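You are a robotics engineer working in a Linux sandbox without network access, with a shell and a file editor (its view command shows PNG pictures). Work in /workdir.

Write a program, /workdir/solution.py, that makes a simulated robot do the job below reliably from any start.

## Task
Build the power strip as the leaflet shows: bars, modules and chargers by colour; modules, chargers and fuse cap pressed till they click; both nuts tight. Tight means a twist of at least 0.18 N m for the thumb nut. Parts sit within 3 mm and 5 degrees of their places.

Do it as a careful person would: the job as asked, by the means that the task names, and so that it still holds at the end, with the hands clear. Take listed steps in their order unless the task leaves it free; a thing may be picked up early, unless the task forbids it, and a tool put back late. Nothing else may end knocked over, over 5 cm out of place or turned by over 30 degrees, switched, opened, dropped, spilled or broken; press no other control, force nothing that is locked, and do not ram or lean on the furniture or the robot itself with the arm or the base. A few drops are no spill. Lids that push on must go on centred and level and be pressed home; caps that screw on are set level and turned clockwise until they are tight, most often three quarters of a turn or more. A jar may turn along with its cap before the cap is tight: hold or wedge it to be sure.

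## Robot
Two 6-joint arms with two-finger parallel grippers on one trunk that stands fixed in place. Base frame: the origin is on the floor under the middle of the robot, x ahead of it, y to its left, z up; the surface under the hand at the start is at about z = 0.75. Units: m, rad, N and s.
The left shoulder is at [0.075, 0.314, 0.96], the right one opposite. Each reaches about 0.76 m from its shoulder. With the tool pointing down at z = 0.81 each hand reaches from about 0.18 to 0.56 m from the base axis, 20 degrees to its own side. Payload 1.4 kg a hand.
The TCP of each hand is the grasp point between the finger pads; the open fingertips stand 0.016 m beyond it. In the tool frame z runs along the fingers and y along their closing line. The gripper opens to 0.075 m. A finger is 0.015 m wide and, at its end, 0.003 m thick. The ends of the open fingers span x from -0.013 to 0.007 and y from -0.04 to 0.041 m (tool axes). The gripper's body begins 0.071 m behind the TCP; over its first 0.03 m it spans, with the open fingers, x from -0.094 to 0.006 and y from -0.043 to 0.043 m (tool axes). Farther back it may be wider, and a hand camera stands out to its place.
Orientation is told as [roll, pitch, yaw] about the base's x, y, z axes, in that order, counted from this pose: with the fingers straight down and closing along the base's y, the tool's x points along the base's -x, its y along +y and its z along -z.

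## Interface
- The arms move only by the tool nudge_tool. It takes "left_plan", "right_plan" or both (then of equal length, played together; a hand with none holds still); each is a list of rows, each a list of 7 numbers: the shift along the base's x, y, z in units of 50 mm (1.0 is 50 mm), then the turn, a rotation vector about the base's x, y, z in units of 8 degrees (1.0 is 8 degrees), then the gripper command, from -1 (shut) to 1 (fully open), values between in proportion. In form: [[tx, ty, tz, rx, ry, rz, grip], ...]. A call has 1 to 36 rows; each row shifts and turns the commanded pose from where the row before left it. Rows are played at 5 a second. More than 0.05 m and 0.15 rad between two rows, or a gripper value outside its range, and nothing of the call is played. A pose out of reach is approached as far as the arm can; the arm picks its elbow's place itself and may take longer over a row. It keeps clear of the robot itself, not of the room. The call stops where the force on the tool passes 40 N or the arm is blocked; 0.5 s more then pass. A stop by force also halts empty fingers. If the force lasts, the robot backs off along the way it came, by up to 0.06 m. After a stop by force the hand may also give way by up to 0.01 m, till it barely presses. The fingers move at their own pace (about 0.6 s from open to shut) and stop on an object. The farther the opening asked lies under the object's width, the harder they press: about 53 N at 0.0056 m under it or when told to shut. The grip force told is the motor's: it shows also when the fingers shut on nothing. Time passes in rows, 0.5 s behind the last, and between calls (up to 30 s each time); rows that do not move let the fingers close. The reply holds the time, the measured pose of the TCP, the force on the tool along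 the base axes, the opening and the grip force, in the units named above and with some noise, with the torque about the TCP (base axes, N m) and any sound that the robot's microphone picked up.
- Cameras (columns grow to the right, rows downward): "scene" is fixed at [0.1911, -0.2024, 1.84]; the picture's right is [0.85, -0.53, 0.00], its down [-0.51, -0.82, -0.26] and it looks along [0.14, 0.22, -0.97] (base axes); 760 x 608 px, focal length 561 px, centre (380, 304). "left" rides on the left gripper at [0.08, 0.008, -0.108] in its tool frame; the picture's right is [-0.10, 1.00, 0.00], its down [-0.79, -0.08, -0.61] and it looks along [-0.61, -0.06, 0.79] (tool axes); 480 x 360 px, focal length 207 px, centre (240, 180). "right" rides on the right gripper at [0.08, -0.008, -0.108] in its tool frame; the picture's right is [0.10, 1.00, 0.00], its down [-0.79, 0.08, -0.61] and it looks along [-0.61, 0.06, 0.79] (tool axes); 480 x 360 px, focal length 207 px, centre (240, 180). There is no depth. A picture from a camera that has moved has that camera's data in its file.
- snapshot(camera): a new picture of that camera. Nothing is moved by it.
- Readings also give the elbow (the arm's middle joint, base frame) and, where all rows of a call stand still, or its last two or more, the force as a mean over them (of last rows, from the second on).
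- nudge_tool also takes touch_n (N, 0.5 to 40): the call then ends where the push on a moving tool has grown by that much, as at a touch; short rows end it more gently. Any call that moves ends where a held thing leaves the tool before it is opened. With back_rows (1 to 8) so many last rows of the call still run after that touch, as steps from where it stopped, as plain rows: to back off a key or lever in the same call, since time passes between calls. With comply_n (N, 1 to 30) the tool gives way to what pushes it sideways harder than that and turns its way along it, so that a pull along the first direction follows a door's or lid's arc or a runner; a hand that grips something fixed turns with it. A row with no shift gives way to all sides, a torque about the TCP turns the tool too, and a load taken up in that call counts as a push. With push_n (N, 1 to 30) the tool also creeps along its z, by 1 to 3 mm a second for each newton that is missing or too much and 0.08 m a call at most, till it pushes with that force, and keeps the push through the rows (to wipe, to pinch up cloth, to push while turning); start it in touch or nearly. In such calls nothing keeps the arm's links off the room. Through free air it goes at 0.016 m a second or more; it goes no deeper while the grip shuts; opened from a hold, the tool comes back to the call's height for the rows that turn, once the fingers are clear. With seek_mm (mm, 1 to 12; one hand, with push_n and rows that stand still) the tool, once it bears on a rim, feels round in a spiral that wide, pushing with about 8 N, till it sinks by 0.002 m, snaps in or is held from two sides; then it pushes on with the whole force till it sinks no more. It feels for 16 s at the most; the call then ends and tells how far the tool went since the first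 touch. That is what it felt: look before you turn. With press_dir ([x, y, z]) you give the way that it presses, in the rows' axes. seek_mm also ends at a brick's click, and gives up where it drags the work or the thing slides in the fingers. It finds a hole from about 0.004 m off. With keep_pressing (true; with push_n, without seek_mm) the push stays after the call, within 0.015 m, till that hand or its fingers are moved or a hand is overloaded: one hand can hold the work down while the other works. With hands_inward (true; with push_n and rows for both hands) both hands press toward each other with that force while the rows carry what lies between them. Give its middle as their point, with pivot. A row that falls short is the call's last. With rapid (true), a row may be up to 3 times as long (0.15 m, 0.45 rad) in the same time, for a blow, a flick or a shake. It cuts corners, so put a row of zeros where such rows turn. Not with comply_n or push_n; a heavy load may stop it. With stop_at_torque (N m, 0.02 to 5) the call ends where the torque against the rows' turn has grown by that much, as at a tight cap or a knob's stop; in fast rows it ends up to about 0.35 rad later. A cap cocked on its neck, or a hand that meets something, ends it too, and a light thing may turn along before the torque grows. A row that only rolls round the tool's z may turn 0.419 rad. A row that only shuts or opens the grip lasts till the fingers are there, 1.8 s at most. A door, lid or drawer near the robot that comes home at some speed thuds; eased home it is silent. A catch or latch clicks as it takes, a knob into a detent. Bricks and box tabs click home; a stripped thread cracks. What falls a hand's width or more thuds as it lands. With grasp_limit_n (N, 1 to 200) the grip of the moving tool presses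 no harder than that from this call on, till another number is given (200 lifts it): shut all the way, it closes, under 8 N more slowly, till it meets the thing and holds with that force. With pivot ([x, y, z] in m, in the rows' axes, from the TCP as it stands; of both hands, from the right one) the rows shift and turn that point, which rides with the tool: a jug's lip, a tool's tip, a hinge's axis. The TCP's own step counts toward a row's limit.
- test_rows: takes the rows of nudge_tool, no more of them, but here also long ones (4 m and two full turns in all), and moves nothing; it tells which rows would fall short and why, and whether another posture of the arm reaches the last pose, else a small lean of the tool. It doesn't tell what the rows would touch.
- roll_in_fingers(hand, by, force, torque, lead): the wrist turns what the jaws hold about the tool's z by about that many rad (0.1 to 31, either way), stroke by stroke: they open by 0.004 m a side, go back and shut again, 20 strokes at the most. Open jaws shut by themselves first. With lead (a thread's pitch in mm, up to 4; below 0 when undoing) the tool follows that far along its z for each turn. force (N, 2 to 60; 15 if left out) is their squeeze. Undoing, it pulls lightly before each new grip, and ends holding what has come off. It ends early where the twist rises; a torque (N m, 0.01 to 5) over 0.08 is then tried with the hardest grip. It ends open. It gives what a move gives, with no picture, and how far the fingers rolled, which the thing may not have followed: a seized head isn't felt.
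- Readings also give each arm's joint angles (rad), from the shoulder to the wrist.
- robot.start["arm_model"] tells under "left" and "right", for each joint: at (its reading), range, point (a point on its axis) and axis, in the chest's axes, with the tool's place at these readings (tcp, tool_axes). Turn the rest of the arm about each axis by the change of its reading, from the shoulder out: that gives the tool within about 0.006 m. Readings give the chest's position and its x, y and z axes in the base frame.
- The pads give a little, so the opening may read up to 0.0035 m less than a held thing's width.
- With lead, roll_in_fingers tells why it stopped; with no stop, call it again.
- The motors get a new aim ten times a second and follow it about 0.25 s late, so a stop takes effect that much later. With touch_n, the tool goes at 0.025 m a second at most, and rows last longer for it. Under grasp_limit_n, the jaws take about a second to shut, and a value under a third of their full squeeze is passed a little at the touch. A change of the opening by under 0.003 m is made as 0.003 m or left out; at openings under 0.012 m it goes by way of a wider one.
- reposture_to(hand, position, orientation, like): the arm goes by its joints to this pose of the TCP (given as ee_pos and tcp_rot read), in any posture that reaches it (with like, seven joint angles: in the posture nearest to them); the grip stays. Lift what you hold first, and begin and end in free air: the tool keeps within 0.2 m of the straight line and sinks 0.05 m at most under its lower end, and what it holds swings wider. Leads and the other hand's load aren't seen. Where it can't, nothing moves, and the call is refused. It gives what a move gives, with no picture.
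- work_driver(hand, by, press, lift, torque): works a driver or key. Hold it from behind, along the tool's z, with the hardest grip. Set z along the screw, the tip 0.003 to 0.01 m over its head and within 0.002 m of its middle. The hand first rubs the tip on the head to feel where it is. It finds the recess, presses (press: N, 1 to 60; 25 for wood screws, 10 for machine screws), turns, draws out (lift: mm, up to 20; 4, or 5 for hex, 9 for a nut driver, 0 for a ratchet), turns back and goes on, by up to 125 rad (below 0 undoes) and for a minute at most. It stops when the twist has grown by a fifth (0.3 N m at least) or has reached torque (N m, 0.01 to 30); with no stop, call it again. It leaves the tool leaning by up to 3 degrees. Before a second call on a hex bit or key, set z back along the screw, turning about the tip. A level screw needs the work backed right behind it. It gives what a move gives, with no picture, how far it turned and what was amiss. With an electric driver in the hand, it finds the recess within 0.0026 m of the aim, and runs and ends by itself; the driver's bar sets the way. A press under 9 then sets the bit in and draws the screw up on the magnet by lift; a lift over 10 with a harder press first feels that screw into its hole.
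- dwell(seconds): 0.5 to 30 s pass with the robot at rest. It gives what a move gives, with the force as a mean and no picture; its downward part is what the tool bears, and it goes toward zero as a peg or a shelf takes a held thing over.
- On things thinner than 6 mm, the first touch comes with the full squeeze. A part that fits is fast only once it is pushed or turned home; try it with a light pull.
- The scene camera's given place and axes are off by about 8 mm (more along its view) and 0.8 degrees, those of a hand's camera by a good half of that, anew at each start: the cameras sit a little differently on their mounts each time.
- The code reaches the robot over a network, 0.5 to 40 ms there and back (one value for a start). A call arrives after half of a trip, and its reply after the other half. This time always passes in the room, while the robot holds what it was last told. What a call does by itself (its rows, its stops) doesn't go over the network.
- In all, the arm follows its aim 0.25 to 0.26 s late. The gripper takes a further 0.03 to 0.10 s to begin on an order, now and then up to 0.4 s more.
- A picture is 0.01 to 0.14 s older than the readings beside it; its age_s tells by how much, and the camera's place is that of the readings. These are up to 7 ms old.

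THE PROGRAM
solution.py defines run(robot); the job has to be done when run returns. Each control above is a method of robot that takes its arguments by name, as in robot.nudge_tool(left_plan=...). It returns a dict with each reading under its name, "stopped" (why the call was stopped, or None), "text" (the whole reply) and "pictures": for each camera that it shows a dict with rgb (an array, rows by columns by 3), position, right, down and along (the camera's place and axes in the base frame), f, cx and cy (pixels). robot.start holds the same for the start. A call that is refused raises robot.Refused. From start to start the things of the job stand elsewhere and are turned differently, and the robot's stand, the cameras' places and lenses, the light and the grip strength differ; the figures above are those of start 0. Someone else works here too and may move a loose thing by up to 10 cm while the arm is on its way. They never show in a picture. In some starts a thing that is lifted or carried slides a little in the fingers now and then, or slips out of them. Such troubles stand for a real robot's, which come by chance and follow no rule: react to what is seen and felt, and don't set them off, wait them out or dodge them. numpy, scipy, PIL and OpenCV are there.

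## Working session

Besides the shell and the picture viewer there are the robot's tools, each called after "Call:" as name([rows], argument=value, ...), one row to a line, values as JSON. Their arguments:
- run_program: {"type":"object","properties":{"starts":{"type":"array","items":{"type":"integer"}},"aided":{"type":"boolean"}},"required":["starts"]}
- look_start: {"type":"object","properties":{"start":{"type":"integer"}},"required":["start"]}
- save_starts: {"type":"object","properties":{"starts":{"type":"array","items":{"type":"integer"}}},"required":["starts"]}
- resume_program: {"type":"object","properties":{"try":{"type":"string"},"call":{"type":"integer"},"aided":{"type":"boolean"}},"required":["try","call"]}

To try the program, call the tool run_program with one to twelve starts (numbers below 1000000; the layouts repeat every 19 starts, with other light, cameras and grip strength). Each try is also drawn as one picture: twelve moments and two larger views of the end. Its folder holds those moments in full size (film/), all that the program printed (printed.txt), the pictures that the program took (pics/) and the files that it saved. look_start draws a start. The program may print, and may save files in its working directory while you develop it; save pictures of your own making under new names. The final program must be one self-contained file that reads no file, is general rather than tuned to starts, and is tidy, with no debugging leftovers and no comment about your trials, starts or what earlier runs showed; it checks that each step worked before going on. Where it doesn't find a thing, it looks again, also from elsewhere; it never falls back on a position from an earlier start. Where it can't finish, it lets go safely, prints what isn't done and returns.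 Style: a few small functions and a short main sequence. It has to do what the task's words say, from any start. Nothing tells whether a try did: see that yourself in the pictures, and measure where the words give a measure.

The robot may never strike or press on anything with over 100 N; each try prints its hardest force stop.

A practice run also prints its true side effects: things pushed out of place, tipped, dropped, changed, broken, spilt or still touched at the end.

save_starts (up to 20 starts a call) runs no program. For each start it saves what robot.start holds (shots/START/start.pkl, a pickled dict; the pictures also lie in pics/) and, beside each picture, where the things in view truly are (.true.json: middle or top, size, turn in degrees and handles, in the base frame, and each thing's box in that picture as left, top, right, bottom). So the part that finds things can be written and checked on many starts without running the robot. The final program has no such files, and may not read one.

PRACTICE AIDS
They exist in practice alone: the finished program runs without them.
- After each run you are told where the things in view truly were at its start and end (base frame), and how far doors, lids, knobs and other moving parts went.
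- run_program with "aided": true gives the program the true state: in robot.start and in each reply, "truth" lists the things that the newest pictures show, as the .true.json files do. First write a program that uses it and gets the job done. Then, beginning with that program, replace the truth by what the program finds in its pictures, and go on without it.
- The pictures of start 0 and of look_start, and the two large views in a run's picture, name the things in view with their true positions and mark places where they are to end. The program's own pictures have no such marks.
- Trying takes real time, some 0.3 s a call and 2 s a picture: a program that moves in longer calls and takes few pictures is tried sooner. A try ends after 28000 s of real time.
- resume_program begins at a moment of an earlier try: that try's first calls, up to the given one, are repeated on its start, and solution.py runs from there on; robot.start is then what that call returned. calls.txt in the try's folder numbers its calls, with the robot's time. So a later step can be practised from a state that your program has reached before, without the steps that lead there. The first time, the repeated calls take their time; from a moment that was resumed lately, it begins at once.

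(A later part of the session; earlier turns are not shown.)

```bash
cd /workdir && cat src/f_world.py src/g_motion.py src/j_survey.py src/z_final.py src/z_main.py
```

```text
# ---------------------------------------------------------------- what is known

class Part:
    """A thing, with its pose on its parent: the table (None), the chassis or an arm."""

    def __init__(self, name):
        self.name, self.kind, self.shape = name, name.split()[-1], SHAPES[name]
        self.parent, self.local, self.slot, self.measured_in = None, np.eye(4), None, None
        self.long, self.proof = self.shape.high[0] > 0.06, 0.35 if name.startswith("white") else 0.5
        self.home, self.taken, self.seat, self.failed = None, np.eye(4), None, []
        self.inspected, self.fitted, self.strokes = False, False, 0

    def where(self):
        return self.parent.where() @ self.local if self.parent else self.local

    def tipped(self):
        return abs(self.where()[2, 2]) < 0.5

    def slopes(self, count):
        above = self.parent.where() if self.parent else np.eye(4)
        slopes = carried(above, self.where()) @ self.parent.slopes(count) if self.parent else np.zeros((6, count))
        slopes[:, self.slot] = both(above[:3, :3])
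        return slopes

    def absorb(self, step):
        self.local = moved(self.local, step)


class World:
    """A Kalman filter over the errors of both arms and the poses of all parts."""

    def __init__(self, start):
        self.cov, self.parts = np.zeros((0, 0)), []
        self.arms = [self.enrol(Arm(name, start), Arm.ERRORS) for name in ("left", "right")]

    def enrol(self, item, spread):
        item.slot = len(self.cov) + np.arange(len(spread))
        self.cov = np.pad(self.cov, (0, len(spread)))
        self.cov[item.slot, item.slot] = spread ** 2
        return item

    def add(self, name):
        return self.enrol(Part(name), np.zeros(6))

    def loosen(self, item, spread, keep=1.0):
        """Makes a part's pose, or an arm's passing error, less certain by standard deviations or by a covariance."""
        slot = item.slot[-6:]
        self.cov[slot] *= keep
        self.cov[:, slot] *= keep
        self.cov[np.ix_(slot, slot)] += np.diag(spread ** 2) if spread.ndim == 1 else spread

    def put(self, part, parent, local, spread):
        self.forget(part)
        self.parts.append(part)
        part.parent, part.local, part.measured_in = parent, local, None
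        self.loosen(part, spread, keep=0)

    def forget(self, part):
        self.parts = [other for other in self.parts if other is not part]

    def relative(self, part, frame, offset=np.eye(4)):
        """A part's pose seen from a frame (an arm, a part or the table), and its slopes over the filter's state."""
        origin, T, slopes = frame.where() if frame else np.eye(4), part.where(), part.slopes(len(self.cov))
        if frame:
            slopes = slopes - carried(origin, T) @ frame.slopes(len(self.cov))
        return inv(origin @ offset) @ T, both((origin @ offset)[:3, :3].T) @ slopes

    def attach(self, part, parent, spread):
        change = np.eye(len(self.cov))
        part.local, change[part.slot] = self.relative(part, parent)
        part.parent, part.measured_in, self.cov = parent, None, change @ self.cov @ change.T
        self.loosen(part, spread)

    def correct(self, slopes, information, pull):
        gain = self.cov @ slopes.T @ np.linalg.inv(np.eye(6) + information @ slopes @ self.cov @ slopes.T)
        self.cov = self.cov - gain @ information @ slopes @ self.cov
        self.cov = (self.cov + self.cov.T) / 2
        for item in self.arms + self.parts:
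            item.absorb((gain @ pull)[item.slot])

    def expect(self, part, local, spread):
        """Takes in that a part must lie near this pose on its parent."""
        self.correct(np.eye(len(self.cov))[part.slot], np.diag(spread ** -2), gap(local, part.local) / spread ** 2)

    def read(self, reply):
        for arm in self.arms:
            before, force = arm.reading, arm.force
            arm.read(reply)
            way = size(gap(arm.reading, before) * [1, 1, 1, 0.2, 0.2, 0.2]) + abs(arm.force[2] - force[2]) * MM
            keep = np.exp(-way / 0.08)
            arm.error[-6:] *= keep
            self.loosen(arm, Arm.ERRORS[-6:] * np.sqrt(1 - keep ** 2 + min(way / (5 * MM), 0.3)), keep)

    def saved(self):
        return self.cov.copy(), [arm.error.copy() for arm in self.arms], [(p, p.parent, p.local) for p in self.parts]

    def restore(self, saved):
        self.cov, self.parts = saved[0].copy(), [part for part, _, _ in saved[2]]
        for arm, error in zip(self.arms, saved[1]):
            arm.error = error.copy()
        for part, parent, local in saved[2]:
            part.parent, part.local = parent, local

    def postures(self):
        return [(arm.reading, arm.q, arm.play, arm.width) for arm in self.arms]

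    def recall(self, postures):
        """Sets the arms as they stood at another moment, to use a picture from then."""
        for arm, posture in zip(self.arms, postures):
            arm.reading, arm.q, arm.play, arm.width = posture
            arm.error[-6:] = 0
            self.loosen(arm, Arm.ERRORS[-6:], keep=0)

    @contextmanager
    def looking_back(self):
        now = self.postures()
        yield
        self.recall(now)

    def hint(self, arm, part, T, spread):
        """Takes in that a part shows near T as reckoned by this arm."""
        local, slopes = self.relative(part, arm)
        self.correct(slopes, np.diag(spread ** -2), gap(inv(arm.where()) @ T, local) / spread ** 2)

    def scene(self, camera, without=None):
        """All shapes with their poses in a camera's frame."""
        hands = [(shape, arm.where() @ T) for arm in self.arms for shape, T in arm.hand()]
        return [(shape, inv(camera) @ T) for shape, T in hands + [(p.shape, p.where()) for p in self.parts if p is not without]]

    def see(self, arm, view, part, slips=()):
        """Updates a part from a picture and gives the share of its edges found; None where it is out of sight.

        Slips are covariances of further ways it may have moved, taken on only where they fit the picture clearly better."""
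        T, slopes = self.relative(part, arm, arm.mount)
        others = self.scene(arm.where() @ arm.mount, part)
        edges = visible_edges(view, part.shape, T, others)
        if len(edges.points) < min(len(part.shape.points) / 30, 60):
            return None
        spread, own = slopes @ self.cov @ slopes.T, slopes[:, part.slot]
        range_error = T[:3, 3] * size(T[:3, 3]) / view.focal / np.ptp(part.shape.body, axis=0).max()
        floor = np.diag(doubt(0.12, 0.04) ** 2) + np.pad(np.outer(range_error, range_error), (0, 3))
        steady, share, evidence = fit_shape(view, part.shape, T, spread + floor, others)
        taken = np.zeros(6)
        for slip in slips if share < 0.85 else ():
            slipped, other, found = fit_shape(view, part.shape, T, spread + floor + own @ slip @ own.T, others)
            shift = ((view.pixels(apply(slipped, edges.points)) - view.pixels(apply(steady, edges.points))) * edges.across).sum(1)
            if other > share + 0.08 and (part.parent is None or share < part.proof or np.abs(shift).max() > 2):
                share, evidence, taken = other, found, slip
        if share >= part.proof and (part.measured_in is not arm or taken.any()):
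            part.measured_in = arm if part.parent is arm else part.measured_in
            self.loosen(part, taken)
            soften = np.linalg.inv(np.eye(6) + evidence[0] @ floor)
            self.correct(slopes, soften @ evidence[0], soften @ evidence[1])
        note("see", arm.name, part.name, len(edges.points), round(share, 2), taken.any(), gap(self.relative(part, arm, arm.mount)[0], T))  #D
        return share


# ---------------------------------------------------------------- moving

class Trouble(Exception):
    """A step did not work."""


def lerp(start, end, stride, swing=6 * DEG):
    """Poses along the straight way, without its start."""
    step = gap(end, start)
    count = int(max(1, np.ceil(size(step[:3]) / stride), np.ceil(size(step[3:]) / swing)))
    return [moved(start, step * (k + 1) / count) for k in range(count)]


class Rig:
    """The robot together with what is known of its surroundings."""

    def __init__(self, robot):
        self.robot, self.world = robot, World(robot.start)
        self.arms, self.chassis, self.blank = self.world.arms, self.world.add("chassis"), self.world.saved()
        self.heard, self.kit, self.spots = "", [], []

    def other(self, arm):
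        return self.arms[arm.side > 0]

    def send(self, arm, steps, **options):
        grip = float(np.clip(2 * arm.opening / OPEN - 1, -1, 1))
        rows = [[*map(float, (step / doubt(50, 8)).round(5)), grip] for step in steps]
        try:
            reply = self.robot.nudge_tool(**{arm.name + "_plan": rows}, **options)
        except self.robot.Refused as refusal:
            arm.aim = arm.felt_aim()
            raise Trouble(f"a move was refused: {refusal}")
        self.world.read(reply)
        self.heard += reply["text"]
        return reply

    def play(self, arm, aims, rest=1, **options):
        """Sends the arm's aim through these poses, then rests for some rows. Gives why it stopped early, if it did."""
        steps = [gap(b, a) for a, b in zip([arm.aim] + aims, aims)] + [np.zeros(6)] * rest
        arm.aim = ([arm.aim] + aims)[-1]
        for first in range(0, len(steps), 36):
            reply = self.send(arm, steps[first:first + 36], **options)
            if reply["stopped"] or "out of reach" in reply["text"]:
                self.send(arm, [np.zeros(6)] * 2)
                arm.aim, arm.trim = arm.felt_aim(), np.zeros(6)
                break
        played(arm, steps, options, reply)  #D
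        other = self.other(arm)
        if "meet the other arm" in reply["text"] and not other.held:
            self.line(other, moved(other.where(), Y * other.side * 0.03))
        return reply["stopped"]

    def follow(self, arm, joints, rest=1, press=0.0, twist=0.0, learn=0.5, **stop):
        """Moves through these joint angles, aiming ahead by what friction takes, a downward push (N) and a clockwise twist (N m).

        Tells whether it was stopped, which is only to be expected while it pushes."""
        aims, way, strain = [arm.aim], 0, arm.strain(np.r_[-press * Z, -twist * Z])
        for before, q in zip([arm.q, *joints], joints):
            way = np.clip(way + (q - before) / (0.5 * FRICTION), -1, 1)
            aims += lerp(aims[-1], moved(forward(arm.side, q + way * FRICTION + strain), arm.trim), 0.012 if press else 0.049, 0.149)
        stopped = self.play(arm, aims[1:], rest, **stop)
        if stopped and press <= 0:
            raise Trouble("the arm was stopped")
        arm.trim = np.clip(arm.trim + learn * gap(forward(arm.side, joints[-1]), arm.reading), -doubt(20, 5), doubt(20, 5))
        return bool(stopped)

    def line(self, arm, T, stride=0.012, **options):
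        self.follow(arm, arm.joints_for(lerp(arm.where(), T, stride)), **options)

    def reach(self, arm, T, tolerance=0.8 * MM):
        """Moves straight to a pose, and corrects what is left."""
        for allowed in tolerance * np.array([1, 1, 1, 1.3, 1.7, 2.5]):
            if size(gap(T, arm.where()) * [1, 1, 0.5, 0.05, 0.05, 0.05]) < allowed:
                return
            self.line(arm, T)
            note("  miss", gap(arm.where(), T))  #D
        raise Trouble("the hand cannot get there")

    def swing(self, arm, T, rest=1):
        """Moves by the joints."""
        goal = arm.joints_for(T)
        count = int(np.abs((goal - arm.q) * [2, 2, 2, 1.3, 1.3, 1]).max() / 0.12) + 1
        self.follow(arm, np.linspace(arm.q, goal, count + 1)[1:], rest)

    def grip(self, arm, opening, squeeze=200):
        arm.opening = opening
        self.play(arm, [], 2, grasp_limit_n=squeeze)

    def view(self, arm):
        picture = self.robot.snapshot(camera=arm.name)["pictures"][arm.name]
        shot(self, arm, picture)  #D
        return View(picture, arm, self.world.postures())


# ---------------------------------------------------------------- looking around

# Where the left hand looks from (x, y, z, yaw, pitch); the right hand mirrors it.
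LOOKOUTS = [(0.29, 0.46, 0.93, 0, -6), (0.43, 0.46, 0.93, 10, 6), (0.55, 0.42, 0.93, 10, 20), (0.53, 0.22, 0.93, 0, 14),
            (0.41, 0.29, 0.93, 0, 0), (0.29, 0.26, 0.93, 0, -6), (0.32, 0.08, 0.94, 0, -4), (0.46, 0.08, 0.94, -10, 10)]
PARKED = (0.26, 0.48, 0.95, 20, 0)
KIT = ["deck", "face plate", "red module", "blue module", "green module", "black module", "grey module",
       "end block", "end block", "brown bar", "green bar", "blue bar", "fuse cap", "leaflet", "thumb nut", "thumb nut",
       "white module", "red charger", "blue charger", "charger holder", "fuse holder", "fuse", "white charger"]
RANDOM = np.random.default_rng(0)


def lookout(arm, x, y, z, yaw, pitch):
    return hand_pose([x, arm.side * y, z], arm.side * yaw, pitch)


def other_lookouts():
    return LOOKOUTS + RANDOM.uniform(-1, 1, (len(LOOKOUTS), 5)) * (0.02, 0.03, 0.02, 20, 0) - (0, 0, 0.01, 0, 0)


def find_chassis(rig, arm, views):
    """Finds the chassis in one arm's views, which also measures that arm's errors."""
    world, chassis = rig.world, rig.chassis
    for view in views[::-1]:
        before = world.saved()
        for _, T in likely_poses(world, [view], chassis.shape, *usual_rests(chassis))[:1]:
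            if chassis not in world.parts:
                world.put(chassis, None, T, doubt((50, 50, 0.1), (0.02, 0.02, 20)))
            world.hint(arm, chassis, T, doubt(7, 4))
            if (world.see(arm, view, chassis) or 0) > 0.55 and agreement(world, [v for v in views if v is not view], chassis, 9) > 0.6:
                return True
        world.restore(before)
    return False


def survey(rig, arm, places):
    """Looks over one half of the table, and measures the hand camera's place and the arm's errors on the way."""
    views = []
    for place, opening in zip(places, [OPEN, 0.055, 0.035, 0.015] * 2):
        arm.opening = opening
        rig.swing(arm, lookout(arm, *place), rest=2)
        views.append((rig.view(arm), arm.width))
    arm.mount, views = fit_mount(views, arm.mount)[0], [view for view, _ in views]
    with rig.world.looking_back():
        if not find_chassis(rig, arm, views):
            raise Trouble("the chassis was not found")
    (x, y), share = rig.chassis.where()[:2, 3], 1
    for ahead, aside, *rest in ((-0.03, 0.10, 0.88, -80, 10), (-0.05, 0.02, 0.90, -130, 5), (-0.03, 0.12, 0.88, 45, 5)):
        T = lookout(arm, min(x + ahead, 0.47), max(y * arm.side + aside, 0.06), *rest)
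        if joint_room(arm.joints_for(T)) > 0:
            rig.swing(arm, T, rest=2)
            views.append(rig.view(arm))
            share = rig.world.see(arm, views[-1], rig.chassis) or share
    if share < 0.5:
        raise Trouble("the chassis is not where it was")
    rig.swing(arm, lookout(arm, *PARKED))
    return views


def holder_guesses(world):
    """Where the chargers' holder may be, to judge by those that stand in it."""
    standing = [part.where() for part in world.parts if part.kind == "charger" and part.where()[2, 2] > 0.9]
    return [pose([*T[:2, 3], TABLE]) @ turned(Z, heading(T[:3, 0])) @ shifted(x) for T in standing for x in (-58, 0, 58)]


def identify(rig, views, part, region=True):
    """Finds a part of the kit in the views."""
    world, region = rig.world, beside(rig.chassis) & region
    with world.looking_back():
        if part.name == "leaflet":
            return find_leaflet(world, views, part)
        if part.name == "charger holder" and settle_on(world, views, part, zip(holder_guesses(world), repeat(lying_doubt(part, 4, 15)))):
            return True
        if part.name == "fuse" and len(part.failed) % 2 == 0:
            holder = rig.kit[KIT.index("fuse holder")]
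            if holder in world.parts and not part.failed or identify(rig, views, holder, region):
                world.put(part, holder, shifted(z=3), doubt(0.3, 1))
            return part in world.parts
        world.forget(part)
        guesses = guesses_in(world, views, part, usual_rests(part), region, lying_doubt(part, 6, 10))
        if part.failed:
            guesses += guesses_in(world, views, part, fallen_rests(part), region, lying_doubt(part, 6, 10, 6))
        return settle_on(world, views, part, guesses)


def take_stock(rig):
    """Measures both arms and finds the parts of the kit."""
    places = other_lookouts() if rig.kit else LOOKOUTS
    rig.world.restore(rig.blank)
    rig.kit = [rig.world.add(name) for name in KIT]
    for arm in rig.arms:
        rig.swing(arm, lookout(arm, *PARKED))
    views = [view for arm in rig.arms for view in survey(rig, arm, places)]
    for part in rig.kit * 2:
        if part not in rig.world.parts:
            identify(rig, views, part)
    rig.spots = [part.where()[:2, 3] for part in rig.world.parts if part.kind in ("module", "block")]


def run(robot):
    rig = Rig(robot)
    if attempt(rig, "survey", take_stock):
        steps = leaflet_steps(rig)
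        while steps and attempt(rig, steps[0][0].name, install, *steps[0]):
            steps.pop(0)
        print("Not done: " + ", ".join(part.name for part, _ in steps) if steps else "The power strip is built.")
    else:
        print("Not done: the whole power strip.")
    if not attempt(rig, "hands", withdraw):
        print("Not done: the hands are not clear.")
def run(robot):
    robot = Spy(robot)
    try:
        if _STATE: rig, = revive(robot, _STATE)
        else:
            rig = Rig(robot); assert attempt(rig, 'survey', take_stock); rig.steps = leaflet_steps(rig); keep('stock', rig); note('MISSING', [p.name for p in rig.kit if p not in rig.world.parts])
        while rig.steps:
            part, places = rig.steps[0]
            note('===== install', part.name)
            if not attempt(rig, part.name, install, part, places): break
            rig.steps.pop(0); keep(part.name, rig)
        attempt(rig, 'hands', withdraw)
        print('left', len(rig.steps), rig.steps[:1] and rig.steps[0][0].name)
    except Exception as e:
        import traceback; note(traceback.format_exc()); print('EXC', repr(e)[:200])
```

```bash
cd /workdir && cat src/h_find.py src/c_parts.py src/b_shape.py
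```

```text
# ---------------------------------------------------------------- finding things

CELL, BLANK = 2.5 * MM, 0.9
GRID = np.stack(np.meshgrid(0.08 + np.arange(360) * CELL, np.arange(600) * CELL - 0.73, indexing="ij"), -1)


def camera_of(world, view):
    world.recall(view.postures)
    return view.arm.where() @ view.arm.mount


def uncovered(view, scene, margin):
    """A mask of the pixels that lie clear of the scene's shapes."""
    mask = np.ones(view.extent[::-1], np.uint8)
    for shape, T in scene:
        points = apply(T, shape.points)
        pixels = np.int32(view.pixels(points).round())
        for index in np.unique(shape.owner[points[:, 2] > 0.02]):
            cv2.fillConvexPoly(mask, cv2.convexHull(pixels[(shape.owner == index) & (points[:, 2] > 0.02)]), 0)
    return cv2.erode(mask, np.ones((2 * margin + 1,) * 2))


def clarity(world, view, points):
    """Pixels of a grid of points in a view, and how well it shows them."""
    camera = camera_of(world, view)
    if view.free is None:
        free = uncovered(view, [(shape, inv(view.arm.mount) @ T) for shape, T in view.arm.hand()], 8)
        free[int(0.8 * len(free)):] = 0
        view.free = np.minimum(cv2.distanceTransform(np.pad(free, 1), cv2.DIST_L2, 3)[1:-1, 1:-1] / 20, 1) ** 2
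    local = apply(np.float32(inv(camera)), np.float32(points))
    pixels = np.float32(view.pixels(local))
    shown = cv2.remap(view.free, pixels, None, cv2.INTER_LINEAR) * (local[..., 2] > 0.03)
    return pixels, np.float32(shown * np.maximum((camera[2, 3] - points[..., 2]) * 0.25 / (local ** 2).sum(-1), 0) ** 3)


def features(image):
    """Brightness, tint and the strength of sharp edges."""
    slope = np.hypot(*[cv2.Sobel(image[..., 0], -1, k, 1 - k) for k in (0, 1)]) / 4
    return np.dstack([0.6 * (image[..., 0] - BLANK), image[..., 1:] / (image[..., :1] + 0.15), 0.25 * np.tanh(np.maximum(slope - 0.015, 0) * 14)])


def overview(world, views, height, masks=None):
    """The views' features laid onto a level plane; nil where none shows it, and where the masks cover it."""
    points = np.dstack([GRID, np.full(GRID.shape[:2], height)])
    total, weights = 0, 1e-3
    for view in views:
        pixels, weight = clarity(world, view, points)
        open_weight = weight * (cv2.remap(masks[view], pixels, None, cv2.INTER_NEAREST) if masks else 1)
        total = total + features(cv2.remap(view.image, pixels, None, cv2.INTER_LINEAR)) * open_weight[..., None]
        weights = weights + (0.9 * open_weight + 0.1 * weight)[..., None]
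    return total / weights


def stamp(shape, rest, height):
    """How a resting shape shows in an overview, with a rim of table, and a weight for each cell as last channel."""
    reach = int(size(apply(rest, shape.corners)[:, :2]).max() / CELL) + 8
    cells = np.stack(np.meshgrid(*[np.arange(-reach, reach + 0.1, 0.5) * CELL] * 2, indexing="ij"), -1)
    layers = []
    for slope in disc(0.9, 6):
        eye = pose([*slope, height + 1]) @ DOWN
        rays = apply(inv(eye), np.c_[cells.reshape(-1, 2), np.full(cells[..., 0].size, height)])
        hits = [shape.cast(inv(eye) @ rest, some) for some in np.array_split(rays, reach // 3)]
        depth, solid = [np.concatenate(column).reshape(cells.shape[:2]) for column in zip(*hits)]
        level = np.minimum(*[np.abs(depth - np.roll(depth, step, (0, 1))) for step in ENDS]) < 0.1 * MM
        colours = np.where(depth[..., None] < 9, shape.colours[solid] * (0.65 + 0.35 * level[..., None]), BLANK)
        layer = cv2.GaussianBlur(np.float32(np.dstack([colours @ OPPONENT.T, depth < 9])), (0, 0), 0.8)[::2, ::2]
        layers.append(np.dstack([features(layer[..., :3]), layer[..., 3]]))
    image = np.mean(layers, 0)
    image[..., -1] += cv2.dilate(np.float32(image[..., -1] > 0.4), np.ones((9, 9))) * 0.4
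    return image


def likely_poses(world, views, shape, rest, region=True, masks=None):
    """The poses at which the views look most like the resting shape, each after its score."""
    levels = apply(rest, shape.body)[:, 2]
    height = levels.max() - (0.5 if np.ptp(shape.body, axis=0)[1] < 5 * MM else 0.1) * np.ptp(levels)
    image, pattern = overview(world, views, height, masks), stamp(shape, rest, height)
    if np.ptp(shape.colours[0]) > 0.2:
        image[..., ::3] *= 0.25
        pattern[..., ::3] *= 0.25
    middle = len(pattern) // 2
    symmetric = (np.abs(pattern - pattern[::-1, ::-1]).sum((0, 1)) < 0.2 * np.abs(pattern).sum((0, 1)) + 1).all()
    best, best_yaw = np.zeros((2, *image.shape[:2]), np.float32)
    spectra = fft.rfft2(np.roll([*cv2.split(image), (image ** 2).sum(2)], middle, (1, 2)))
    for yaw in np.arange(0, 180 if symmetric else 360, np.clip(300 / middle - 2.5, 2, 15)):
        spin = cv2.getRotationMatrix2D((middle, middle), yaw, 1)
        *wanted, weight = [cv2.warpAffine(channel, spin, channel.shape) for channel in cv2.split(pattern)]
        weight /= weight.sum()
        tint = (wanted * weight).sum((1, 2), keepdims=True)
        means = fft.irfft2(spectra * fft.rfft2(weight, best.shape).conj())
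        match = fft.irfft2((spectra[:-1] * fft.rfft2((wanted - tint) * weight, best.shape).conj()).sum(0))
        scatter = means[-1] - (means[:-1] ** 2).sum(0) + (weight * (wanted - tint) ** 2).sum()
        score = 2 * match / (scatter + ((means[:-1] - tint) ** 2).sum(0)) * region
        best_yaw[score > best], best = yaw, np.maximum(best, score)
    peaks = np.argwhere((best > 0) & (best == cv2.dilate(best, np.ones((9, 9)))))
    peaks = peaks[np.argsort(-best[tuple(peaks.T)])[:20]]
    return [(best[i, j], pose([*GRID[i, j], 0]) @ turned(Z, best_yaw[i, j]) @ rest) for i, j in peaks]


def lying(shape, axes=np.eye(4), height=0.0):
    """The pose of a shape so turned that rests this many millimetres over the table."""
    return pose(Z * (TABLE + height * MM - apply(axes, shape.corners)[:, 2].min())) @ axes


def lying_doubt(part, mm, degrees, askew=1):
    return doubt((mm, mm, 0.4 + 0.4 * askew), (1.5 * askew, 0.4 * askew, degrees / 4) if part.long else (0.6 * askew, 0.6 * askew, degrees))


def usual_rests(part):
    upright = np.eye(4)
    ways = {"chassis": [(upright, 2)], "deck": [(upright, 12)], "plate": [(upright, 12)], "fuse": [(upright, 3)],
            "bar": [(upright, 1.5), (turned(X, 90), 0)], "charger": [(upright, 4), (turned(Y, 90), 0)]}
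    return [lying(part.shape, *way) for way in ways.get(part.kind, [(upright, 0)])]


def fallen_rests(part):
    """The further ways in which a part may come to lie once it has been moved."""
    flat, side, end = (np.eye(4), 0), (turned(X, 90), 0), (turned(Y, 90), 0)
    ways = {"bar": [(turned(X, 90), 8)], "deck": [flat], "plate": [flat], "charger": [side], "module": [side, end], "block": [side, end],
            "nut": [(turned(Y, 90) @ turned(Z, 22.5), 0)]}
    return [lying(part.shape, *way) for way in ways.get(part.kind, [end])]


def best_views(world, views, part):
    corners = apply(part.where(), part.shape.corners)
    return sorted(views, key=lambda view: -(clarity(world, view, corners[None])[1] ** 0.2).mean())


def agreement(world, views, part, count):
    """Fits a part to the views that show it best, and tells how well its edges and colours are borne out."""
    views, shares, votes = best_views(world, views, part)[:count + 2], [], [np.zeros((0, 2))]
    for view in views:
        world.recall(view.postures)
        share = world.see(view.arm, view, part)
        shares += [] if share is None else [share]
        if len(shares) == count or (len(shares) >= 2 and max(shares) < 0.35):
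            break
    for view in views if sum(shares) > 0.5 else []:
        camera = camera_of(world, view)
        votes.append(colour_votes(view, part.shape, inv(camera) @ part.where(), world.scene(camera, part)))
    return sum(shares) / max(len(shares), min(2, len(views))) * colour_fit(np.vstack(votes))


def overlaps(world, part, T):
    middle, margin = apply(T, part.shape.body.mean(0)), np.ptp(part.shape.body, axis=0).min() / 3
    inner = [(apply(inv(other.where()), middle), other.shape.body) for other in world.parts if other is not part]
    return any(((point > body.min(0) - margin) & (point < body.max(0) + margin)).all() for point, body in inner)


def settle_on(world, views, part, guesses, record=0.5):
    """Puts a part where the best of the guesses, each a pose and its doubt, leads; it counts as not found if none fits the views."""
    world.forget(part)
    before = best = world.saved()
    for T, spread in guesses:
        world.restore(before)
        world.put(part, None, T, spread)
        share = agreement(world, views, part, 4) - 0.01 * (spread[4] / DEG - 0.6)
        note("guess", part.name, T[:3, 3] * 1e3, T[2, :3], share)  #D
        if share > record:
            record, best = share, world.saved()
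    world.restore(best)
    return part in world.parts


def unknown(world, views, margin=1):
    return {view: uncovered(view, world.scene(camera_of(world, view)), margin) for view in views}


def guesses_in(world, views, part, rests, region, spread):
    """Guesses at where a part lies in one of these ways."""
    masks, poses = unknown(world, views), []
    for rest in rests:
        found = [guess for guess in likely_poses(world, views, part.shape, rest, region, masks) if not overlaps(world, part, guess[1])]
        poses += [T for score, T in found[:5] if score > found[0][0] - 0.15]
        note("discover", part.name, [round(float(g[0]), 2) for g in found[:5]])  #D
    return [(other, spread) for T in poses for other in lookalikes(part, T)]


def lookalikes(part, T):
    """A pose, and those that are easily mistaken for it."""
    if part.kind == "bar" and (T[2, 2] > 0.5 or T[2, 3] < TABLE + 3 * MM):
        return [pose([*T[:2, 3], 0]) @ turned(Z, heading(T[:3, 0])) @ rest for rest in usual_rests(part)]
    yaws = (0,) if part.long else (0, 180) if T[2, 2] < 0.5 else (0, 90) if part.kind == "module" else (0,)
    middle = pose(apply(T, part.shape.body.mean(0)))
    return [middle @ turned(Z, yaw) @ inv(middle) @ T for yaw in yaws]


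def find_leaflet(world, views, leaflet):
    """Adds the leaflet, which stands behind the work, as an obstacle."""
    foot, behind = SHAPES["leaflet foot"], GRID[..., 0] - max(part.where()[0, 3] for part in world.parts if part.long)
    for score, T in likely_poses(world, views, foot, lying(foot), (behind > 0.03) & (behind < 0.22), unknown(world, views, 4))[:1]:
        note("discover", "leaflet", [round(float(score), 2)])  #D
        world.put(leaflet, None, T @ turned(Z, 0 if T[0, 0] > 0 else 180) @ shifted(-4), doubt(1, 1))


def beside(chassis):
    """The cells where parts may lie: not far in front of the chassis, where the table ends."""
    return GRID[..., 0] > chassis.where()[0, 3] - 0.21


COLOURS = {
    "slate": (0.43, 0.44, 0.45), "black": (0.24, 0.24, 0.25), "hole": (0.05, 0.05, 0.05), "grey": (0.60, 0.61, 0.63),
    "silver": (0.95, 0.96, 0.97), "white": (1.05, 1.05, 1.05), "brown": (0.50, 0.33, 0.23), "green": (0.28, 0.60, 0.35),
    "blue": (0.26, 0.43, 0.79), "red": (0.86, 0.29, 0.26), "tan": (0.66, 0.46, 0.29), "brass": (0.64, 0.53, 0.26),
    "orange": (1.06, 0.62, 0.30), "yellow": (0.91, 0.73, 0.22), "chrome": (0.7, 0.7, 0.7), "paper": (0.8, 0.8, 0.76),
    "gleam": (0.58, 0.50, 0.27), "shade": (0.18, 0.18, 0.15)}
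BARS = {"brown": -19, "green": 0, "blue": 19}
BAYS = {"black": -125, "grey": -75, "white": -25, "red": 25, "blue": 75, "green": 125}
CHARGERS = ("white", "red", "blue")
ENDS = (-1, 1)
STUD, STUD_TOP = 172, 69


def chassis_solids():
    solids = [prism(oblong(390, 74), 2, 8, "slate")]
    for end in ENDS:
        solids += [prism(oblong(43.5, 57.5), 8, 28, "black", (end * 168.2, 0)),
                   prism(disc(5.1, 12), 28, STUD_TOP, "chrome", (end * STUD, 0))]
    for colour, y in BARS.items():
        solids.append(decal(oblong(200, 6.2), 8, colour, (0, y)))
        solids += [prism(oblong(12, 3), 8, 19, colour, (end * 135.3, y + side * 3.8)) for end in ENDS for side in ENDS]
    return solids


def bar_solids(colour):
    return [prism(oblong(289, 3), -9, 9, "brass", radius=1), prism(oblong(220, 3.2), -5.4, 5.4, colour)]


def deck_solids():
    solids = [prism(oblong(380, 56, 4), 0, 5, "tan")]
    for end in ENDS:
        solids += [decal(disc(6.2, 12), 5, "hole", (end * STUD, 0)), prism(oblong(299, 2), 5, 9, "tan", (0, end * 23.5)),
                   prism(oblong(2, 45), 5, 9, "tan", (end * 148.5, 0))]
    solids += [prism(oblong(5, 45), 5, 9, "tan", (x, 0)) for x in range(-100, 101, 50)]
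    return solids + [decal(oblong(42.5, 42.5), 5, colour, (x, 0)) for colour, x in BAYS.items()]


def module_solids(colour):
    labels = [decal(oblong(15, 4.4), 28, "grey", (0, 16.1 * end)) for end in ENDS]
    tops = {"black": [prism(disc(13.6), 28, 32, "black"), decal(disc(7.4, 12), 32, "hole"), *labels],
            "grey": [prism(oblong(15.6, 23.7), 28, 30.5, "red")],
            "green": [decal(oblong(4.6, 12.4), 28, "hole", (8 * end, 0)) for end in ENDS]}
    slots = [decal(oblong(7, 2.4), 28, "hole", (0, 6.35 * end)) for end in ENDS]
    body = [prism(oblong(44, 44), 0, 8, colour, radius=0.5), prism(oblong(40, 40, 3), 8, 28, colour, radius=0.5)]
    return body + tops.get(colour, slots)


def plate_solids():
    solids = [prism(oblong(8.7, 41.3), 0, 4, "silver", (x, 0)) for x in range(-100, 101, 50)]
    for end in ENDS:
        outline = [p for p in oblong(380, 58, 4) if p[0] * end > 0] + [(end * 145.65, side * 29) for side in ENDS]
        solids += [prism(outline, 0, 4, "silver"), decal(disc(6.2, 12), 4, "slate", (end * STUD, 0)),
                   prism(oblong(291.3, 8.35), 0, 4, "silver", (0, end * 24.825))]
    return solids


def nut_solids():
    return [prism(disc(28.8, 8), 3.3, 17, "black"), decal(disc(6.2, 12), 17, "hole"), prism(disc(8, 12), 0, 3.3, "brass")]


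def charger_solids(colour):
    blades = [prism(oblong(6.3, 1.5), -16, 0, "chrome", (0, 6.35 * end)) for end in ENDS]
    return [prism(oblong(22, 33, 4), 0, 44, colour, radius=1.5), decal(oblong(5, 12.5), 44, "hole"), *blades]


def holder_solids(length, width, height, holes):
    tabs = [prism(oblong(12, 14), 0, 2, "grey", (end * (length / 2 + 6), 0)) for end in ENDS]
    return [prism(oblong(length, width, 4), 0, height, "grey"), *tabs] + [decal(disc(17), height, "black", (x, 0)) for x in holes]


def finger_solids(side):
    rings = [[(x, side * y, z) for x in xy[:2] for y in xy[2:]] for z, *xy in FINGER_LEVELS]
    return [(np.array(a + b), "black", 0) for a, b in zip(rings, rings[1:])]


# Levels of a finger: z, then x of its far and near edge, then y of its inner and outer face.
FINGER_LEVELS = np.array([(-69, -72, 5, 4, 25.3), (-51.3, -65, 6.9, 3.3, 23.8), (-12.1, -29, 6.5, 0.9, 7.6), (15, -4.2, 6.3, 0.2, 2.7)])
SHAPES = {name: Shape(solids) for name, solids in {
    "chassis": chassis_solids(), "deck": deck_solids(), "face plate": plate_solids(),
    **{colour + " bar": bar_solids(colour) for colour in BARS},
    **{colour + " module": module_solids(colour) for colour in BAYS},
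    **{colour + " charger": charger_solids(colour) for colour in CHARGERS},
    "end block": [prism(oblong(34, 56, 4), 0, 20, "orange", radius=0.7), decal(disc(6.2, 12), 20, "hole")],
    "thumb nut": nut_solids(),
    "fuse": [prism(disc(6, 12), 6, 26, "paper"), prism(disc(6.3, 12), 0, 6, "chrome"), prism(disc(6.3, 12), 26, 32, "chrome")],
    "fuse cap": [prism(disc(20.3, 24), 0, 24, "yellow", radius=0.5)],
    "leaflet": [prism(oblong(200 - x, 428), 1.73 * x, 1.73 * x + 26, "paper", (100 + x / 2, 0)) for x in range(0, 170, 15)],
    "leaflet foot": [prism(oblong(3, 428), 0, 3, "grey", (x, 0)) for x in (-4, 4)],
    "fuse holder": holder_solids(30, 26, 12, []), "charger holder": holder_solids(174, 40, 20, [-58, 0, 58])}.items()}
# Over the dark chassis, a bar shows only by its gleaming edge.
SHADED_BAR = Shape([prism(oblong(289, 3), -9, 9, "shade")] + [prism(oblong(289, 3), 9 * end, 9.1 * end, "gleam") for end in ENDS], 4, 12)
FINGERS = {side: Shape(finger_solids(side)) for side in ENDS}
PALM = Shape([prism(oblong(100, 90), -125, -66, "black", (-44, 0))])
FINGER_OUTLINE = np.array([(-44.8, 2.1, -29.1), (-16.7, 0.2, 1.2), (-4.2, 0.2, 15.05), (6.05, 0.33, 15), (6.3, 2.73, 14.95),
                           (6.5, 7.63, -12.2), (6.9, 23.75, -51.4), (4.1, 25.3, -66.5)]) * MM


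# ---------------------------------------------------------------- shapes

class Shape:
    """Convex solids, each (corners in mm, colour, edge radius), with sample points on their edges."""

    def __init__(self, solids, spacing=2.0, least=1):
        self.solids = [corners * MM for corners, _, _ in solids]
        self.corners, self.body = np.vstack(self.solids), max(self.solids, key=lambda solid: np.ptp(solid, axis=0).prod())
        self.colours = np.array([COLOURS[colour] for _, colour, _ in solids])
        self.matt = np.array([colour not in ("chrome", "brass", "hole") for _, colour, _ in solids])
        planes, rows, self.first, offset = [], [], [], 0
        for index, (corners, colour, radius) in enumerate(solids):
            hull = ConvexHull(corners * MM)
            printed = np.ptp(corners, axis=0).min() < 0.15
            self.first.append(sum(map(len, planes)))
            planes.append(np.unique(hull.equations.round(7), axis=0))
            for a, b in {(a, b) for a, near in enumerate(hull.neighbors) for b in near if a < b}:
                na, nb = hull.equations[a, :3], hull.equations[b, :3]
                i, j = np.intersect1d(hull.simplices[a], hull.simplices[b])
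                if na @ nb > 0.9999 or colour == "shade" or (colour == "gleam" and corners[i, 0] == corners[j, 0]) or (printed and i < len(corners) / 2):
                    continue
                count = int(max(least, round(size(corners[i] - corners[j]) / spacing)))
                rows += [[offset + i, offset + j, (k + 0.5) / count, index, radius * MM, *na, *nb] for k in range(count)]
            offset += len(corners)
        self.planes = np.vstack(planes).astype(np.float32)
        rows = np.array(rows)
        self.ends, self.part = rows[:, :2].astype(int), rows[:, 2:3]
        start, end = self.corners[self.ends.T]
        self.points, self.tangents = start + (end - start) * self.part, unit(end - start)
        self.owner, self.radius = rows[:, 3].astype(int), rows[:, 4:5]
        self.faces, self.lines = rows[:, 5:].reshape(-1, 2, 3), self.ends @ [len(self.corners), 1]
        self.low, self.high = self.corners.min(0), self.corners.max(0)

    def cast(self, T, rays):
        """Depth and solid first met by each camera ray, with the shape at T in the camera's frame."""
        normals = self.planes[:, :3] @ T[:3, :3].T.astype(np.float32)
        height = (normals @ T[:3, 3] - self.planes[:, 3]).astype(np.float32)
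        slope = normals @ rays.T.astype(np.float32) + np.float32(1e-12)
        depth = height[:, None] / slope
        enter = np.maximum.reduceat(np.where(slope < 0, depth, 0), self.first)
        leave = np.minimum.reduceat(np.where(slope > 0, depth, 9), self.first)
        enter[(enter >= leave) | (enter <= 0)] = 9
        return enter.min(0), enter.argmin(0)


def prism(outline, z0, z1, colour, at=(0, 0), radius=0.0):
    outline = np.array(outline, float) + at
    return np.vstack([np.c_[outline, np.full(len(outline), z)] for z in (z0, z1)]), colour, radius


def oblong(length, width, corner=0.0):
    signs = np.array([[1, 1], [-1, 1], [-1, -1], [1, -1]])
    angles = np.linspace(0, 90, 4) * DEG if corner else [0]
    return [s * [length / 2 - corner, width / 2 - corner] + corner * np.array([np.cos(a + k * np.pi / 2), np.sin(a + k * np.pi / 2)])
            for k, s in enumerate(signs) for a in angles]


def disc(diameter, sides=16):
    angles = np.arange(sides) * 2 * np.pi / sides
    return np.c_[np.cos(angles), np.sin(angles)] * diameter / 2


def decal(outline, z, colour, at=(0, 0)):
    return prism(outline, z, z + 0.1, colour, at)
```

```bash
cd /workdir && cat src/e_arm.py; cat ed.py; cat t48.py; cat t49.py; cat t37.py
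```

```text
# ---------------------------------------------------------------- arms

DOWN = pose(axes=np.diag([-1.0, 1.0, -1.0]))
UPPER_ARM, FOREARM, ELBOW_BEND, WRIST = 0.264, np.hypot(0.245, 0.06), np.arctan2(0.06, 0.245), 0.074
WRIST_TO_TOOL = np.array([0.044, 0, 0.1663])
JOINT_LOW, JOINT_HIGH = np.array([[-2.0, -1.0, 0.45, -1.535, -1.535, -2.059], [2.0, 2.059, 2.75, 1.535, 1.535, 2.059]])
FRICTION, STIFFNESS = np.array([0.13, 0.35, 0.3, 0.25, 0.25, 0.27]) * DEG, np.array([80, 80, 80, 10, 10, 10])
OPEN = 0.075


def forward(side, q):
    """Tool pose for the joint angles, which all count about the base's positive axes when the tool hangs down."""
    elbow, pitch = q[1] + q[2] - ELBOW_BEND, q[1] + q[2] + q[3] - np.pi
    out = 0.02 + UPPER_ARM * np.sin(q[1]) + FOREARM * np.sin(elbow) - WRIST * np.sin(pitch)
    up = UPPER_ARM * np.cos(q[1]) + FOREARM * np.cos(elbow) - WRIST * np.cos(pitch)
    axes = turn(Z * q[0]) @ turn(Y * pitch) @ turn(X * q[4]) @ turn(Z * q[5]) @ DOWN[:3, :3]
    return pose(axes @ WRIST_TO_TOOL + [0.06 + out * np.cos(q[0]), 0.3 * side + out * np.sin(q[0]), 0.96 + up], axes)


def backward(side, T):
    """Joint angles for one or many tool poses; beyond its reach the arm comes out stretched."""
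    wrist = T[..., :3, 3] - T[..., :3, :3] @ WRIST_TO_TOOL - [0.06, 0.3 * side, 0.96]
    heading = np.arctan2(wrist[..., 1], wrist[..., 0])
    cos, sin, axes = np.cos(heading)[..., None], np.sin(heading)[..., None], T[..., :3, :3] @ DOWN[:3, :3]
    ahead, left = cos * axes[..., 0, :] + sin * axes[..., 1, :], cos * axes[..., 1, :] - sin * axes[..., 0, :]
    pitch = np.arctan2(ahead[..., 2], axes[..., 2, 2])
    out, up = size(wrist[..., :2]) - 0.02 + WRIST * np.sin(pitch), wrist[..., 2] + WRIST * np.cos(pitch)
    bend = np.arccos(np.clip((out ** 2 + up ** 2 - UPPER_ARM ** 2 - FOREARM ** 2) / (2 * UPPER_ARM * FOREARM), -1, 0.996))
    shoulder = np.arctan2(out, up) - np.arctan2(FOREARM * np.sin(bend), UPPER_ARM + FOREARM * np.cos(bend))
    return np.stack([heading, shoulder, bend + ELBOW_BEND, pitch - shoulder - bend - ELBOW_BEND + np.pi,
                     np.arcsin(np.clip(-left[..., 2], -1, 1)), np.arctan2(left[..., 0], left[..., 1])], -1)


def joint_room(q):
    return np.minimum(q - JOINT_LOW, JOINT_HIGH - q).min(-1)


def hand_pose(place, yaw=0.0, pitch=0.0, roll=0.0):
    """Fingers down, then pitched so that they point away from the camera's side, then turned; in degrees."""
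    return pose(place) @ turned(Z, yaw) @ turned(X, roll) @ turned(Y, -pitch) @ DOWN


class Arm:
    """An arm's readings, and its estimated errors: of its base, joint zeros, sag, play and tool, and a passing rest."""
    ERRORS = np.r_[doubt((3, 5, 6), 0.6), np.array([0.6, 0.8, 0.8, 3.5, 1.5, 1.8, 0.5, 0.5, 0.5, 0.05]) * DEG,
                   doubt((0.7, 0.7, 2), 0.3), doubt(0.9, 0.2)]

    def __init__(self, name, start):
        self.name, self.side = name, 1 if name == "left" else -1
        self.error, self.play, self.q, self.slot = np.zeros(len(self.ERRORS)), 0.0, np.zeros(6), None
        self.read(start)
        picture = start["pictures"][name]
        axes = Rotation.from_matrix(np.c_[picture["right"], picture["down"], picture["along"]]).as_matrix()
        self.mount = inv(self.reading) @ pose(picture["position"], axes)
        self.aim, self.trim, self.opening, self.held, self.held_width = self.reading, np.zeros(6), OPEN, None, 0.0

    def read(self, reply):
        axes = Rotation.from_euler("xyz", reply[self.name + "_tcp_rot"]).as_matrix()
        self.reading = pose(reply[self.name + "_ee_pos"], axes) @ DOWN
        q = backward(self.side, self.reading)
        self.play, self.q = np.clip(self.play + (q[0] - self.q[0]) / (0.15 * DEG), -1, 1), q
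        self.width = reply[self.name + "_gripper_width"]
        self.force = np.array(reply.get(self.name + "_mean force", reply[self.name + "_ft_force"]))
        self.torque = np.array(reply[self.name + "_ft_torque"])

    def bent(self, q, e):
        """How far the joints truly stand from their readings."""
        q1, q2, q3, q4 = np.moveaxis(q[..., 1:5], -1, 0)
        return e[6:12] + np.stack(np.broadcast_arrays(-(0.12 * DEG + e[15]) * self.play, DEG + e[12] * (np.sin(q1) - 0.7), 0,
                                                      (0.7 * DEG + e[13]) * np.sin(q1 + q2 + q3), -(0.9 * DEG + e[14]) * np.sin(q4), 0), -1)

    def base(self, e):
        foot = pose([0.06, 0.3 * self.side, 0.92])
        return moved(foot, np.r_[0, 0, 0, e[3:6] - Y * 1.2 * DEG]) @ inv(foot)

    def shift(self, q, e, sense):
        """The shift that offsets most of the wrist's error; it fades as the elbow straightens."""
        full = e[:3] + X * 0.21 * e[9]
        out = full[0] * np.cos(q[..., 0]) + full[1] * np.sin(q[..., 0])
        most = 0.017 * (q[..., 2] - ELBOW_BEND - sense * np.sign(out) * 4 * DEG)
        return full * np.clip(most / (np.abs(out) + 1e-9), 0, 1)[..., None]

    def where(self, q=None, error=None):
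        """Where the tool truly is at these joint readings."""
        q, e = self.q if q is None else q, self.error if error is None else error
        T = self.base(e) @ forward(self.side, q + self.bent(q, e)) @ moved(np.eye(4), e[16:22])
        return moved(T, e[22:] + np.r_[self.shift(q, e, 1), 0, 0, 0])

    def joints_for(self, poses):
        """The joint readings at which the tool truly has this pose, or each of these."""
        e, poses = self.error, np.array(poses)
        poses[..., :3, 3] -= e[22:25]
        poses[..., :3, :3] = turn(-e[25:]) @ poses[..., :3, :3]
        poses = inv(self.base(e)) @ poses @ inv(moved(np.eye(4), e[16:22]))
        poses[..., :3, 3] -= self.shift(backward(self.side, poses), e, -1)
        q = backward(self.side, poses)
        return q - self.bent(q - self.bent(q, e), e)

    def strain(self, wrench):
        """How far the soft joints must be aimed ahead for the tool to exert this force and torque."""
        return np.array([gap(forward(self.side, self.q + 1e-5 * e), forward(self.side, self.q)) for e in np.eye(6)]) / 1e-5 @ wrench / STIFFNESS

    def felt_aim(self):
        """Where the motors aim, to judge by their effort."""
        return forward(self.side, self.q - self.strain(np.r_[self.force, self.torque]))

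    def slopes(self, count):
        slopes, here = np.zeros((6, count)), self.where()
        nudged = np.array([self.where(error=self.error + 1e-5 * e) for e in np.eye(len(self.error))])
        spins = nudged[:, :3, :3] @ here[:3, :3].T
        slopes[:, self.slot] = np.c_[nudged[:, :3, 3] - here[:3, 3], spins[:, [2, 0, 1], [1, 2, 0]]].T / 1e-5
        return slopes

    def absorb(self, step):
        self.error = self.error + step

    def hand(self):
        """The gripper's shapes in the tool's frame."""
        return [(PALM, np.eye(4))] + [(FINGERS[side], pose(Y * side * self.width / 2)) for side in ENDS]


def finger_edges(view, width, mount):
    counts = (size(np.diff(FINGER_OUTLINE, axis=0)) / MM).astype(int) + 2
    pairs = list(zip(FINGER_OUTLINE, FINGER_OUTLINE[1:], counts))
    points = np.vstack([a + (b - a) * (np.arange(n)[:, None] + 0.5) / n for a, b, n in pairs]) + Y * width / 2
    tangents = np.vstack([np.tile(b - a, (n, 1)) for a, b, n in pairs])
    points, tangents = np.vstack([points, points * [1, -1, 1]]), np.vstack([-tangents, tangents * [1, -1, 1]])
    across = unit(np.cross(apply(inv(mount), points), tangents @ mount[:3, :3])[:, :2])
    return Edges(view, points, across, np.tile([0.5, 0, 0], (len(points), 1)))


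def fit_mount(shots, told):
    """The camera's true place on the hand, from pictures of the fingers at several openings, and how well it fits."""
    spread = doubt(6, 0.5)
    draws = np.random.default_rng(2).normal(size=(4000, 6)) * doubt(6, 0.01)
    poses = np.linalg.inv(many_moved(told, draws))
    mount = inv(poses[np.argmax(sum(finger_edges(view, width, told).scores(poses, 3.0) for view, width in shots))])
    for reach in (6, 5, 4, 3, 2, 2, 1.5, 1.5):
        found = [finger_edges(view, width, mount).offsets(inv(mount), reach) for view, width in shots]
        offset, weight, slope = map(np.concatenate, zip(*found))
        slope = -slope @ both(mount[:3, :3].T) @ carried(mount, np.eye(4))
        weight = 3 * weight / (1 + (3 * offset / reach) ** 2)
        mount = moved(mount, np.linalg.solve(slope.T @ (slope * weight[:, None]) + np.diag(spread ** -2),
                                             slope.T @ (weight * offset) + gap(told, mount) / spread ** 2))
    return mount, np.mean((weight > 0) & (np.abs(offset) < 0.8))


def sub(f,a,b,n=1):
    f='/workdir/src/'+[x for x in __import__('os').listdir('/workdir/src') if x.startswith(f)][0]
    s=open(f).read(); assert a in s,(f,a); open(f,'w').write(s.replace(a,b) if n==0 else s.replace(a,b,n))
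def between(f,a,z,b):
    f='/workdir/src/'+[x for x in __import__('os').listdir('/workdir/src') if x.startswith(f)][0]
    s=open(f).read(); i=s.index(a); j=s.index(z,i) if z else len(s); open(f,'w').write(s[:i]+b+s[j:])
from t37 import *
rig=state('runs/038_start131/state_668_face*'); w=rig.world
part=max([p for p in w.parts if p.kind=='nut'],key=lambda p:p.where()[0,3])
print(part.where())
a=w.arms[1]
R=Relief(w,[part])
G=Grasps(part); h=part.where()@G.taken
q=a.joints_for(h); c0=reach_costs(a,h,.015)
print(len(h),np.isfinite(c0).sum())
for i in [i for i in np.argsort(-q[:,2]) if np.isfinite(c0[i])][40:]:
    P=apply(h[i],BULK_POINTS); F=apply(h[i],fingers_at(.035))
    print(i,G.widths[i],((G.held[i]@PAD)[:3,3]*1e3).round(),round(np.arccos(-h[i,2,2])/DEG),c0[i].round(1),crowd_costs(R,h[[i]],G.widths[[i]]),(R.room(h[[i]],BULK_POINTS,7)*1e3).round(1),(R.room(h[[i]],fingers_at(G.widths[i]+.009),2)*1e3).round(1),(q[i]/DEG).round(),(P[:,2].min()*1e3).round(),(F[:,2].min()*1e3).round())
im=np.clip((R.heights[0]-.75)*2500,0,255).astype(np.uint8); c=R.cells(part.where()[:3,3]); cv2.circle(im,(int(c[1]),int(c[0])),14,255,1); cv2.imwrite('v/a.png',im[::-1,::-1])
from t37 import *
out=[]
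for f in glob.glob('runs/03[2468]*/state_*stock.pkl'):
    try: rig=state(f)
    except Exception as e: continue
    w=rig.world; n=int(f.split('start')[1].split('/')[0]); c=rig.chassis.where()
    l=[p for p in w.parts if p.name=='leaflet']
    sc=[x for x in open(f.rsplit('/',1)[0]+'/log.txt') if x.startswith('discover leaflet')]
    out.append((n%19,n,(c[:2,3]*1e3).round().tolist(),l and ((l[0].where()[:2,3]*1e3).round().tolist(),round(heading(l[0].where()[:3,0]))),sc and sc[0].split()[-1]))
for o in sorted(out): print(*o)
from lib import *
import sys,glob
S=sol(); globals().update({k:v for k,v in S.__dict__.items() if not k.startswith('__')})
np.set_printoptions(precision=3,suppress=True)
def state(f):
    class R: start=None; Refused=Exception
    return S.revive(R,open(glob.glob(f)[0],'rb').read())[0]
if __name__=='__main__':
  rig=state('runs/034_start81/state_224_trouble.pkl'); w=rig.world
  part=[p for p in w.parts if p.name=='deck'][0]
  print(part.where(), rig.chassis.where())
  G=Grasps(part); h=part.where()@G.taken; g=rig.chassis.where()@seats(part)[0]@G.held
  R=Relief(w,[part])
  for a in w.arms:
    c0=reach_costs(a,h,.015); c1=reach_costs(a,g,.045)
    print(a.name,np.isfinite(c0).sum(),np.isfinite(c1).sum(),np.isfinite(c0+c1).sum(), a.error[6:12]/DEG, a.error[:3]*1e3)
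    for i in np.flatnonzero(np.isfinite(c0))[::12]:
        print(i,G.widths[i],c0[i],c1[i],crowd_costs(R,h[[i]],G.widths[[i]]),crowd_costs(R,g[[i]],G.widths[[i]]),(a.joints_for(h[i])/DEG).round(),(a.joints_for(g[i])/DEG).round())
```

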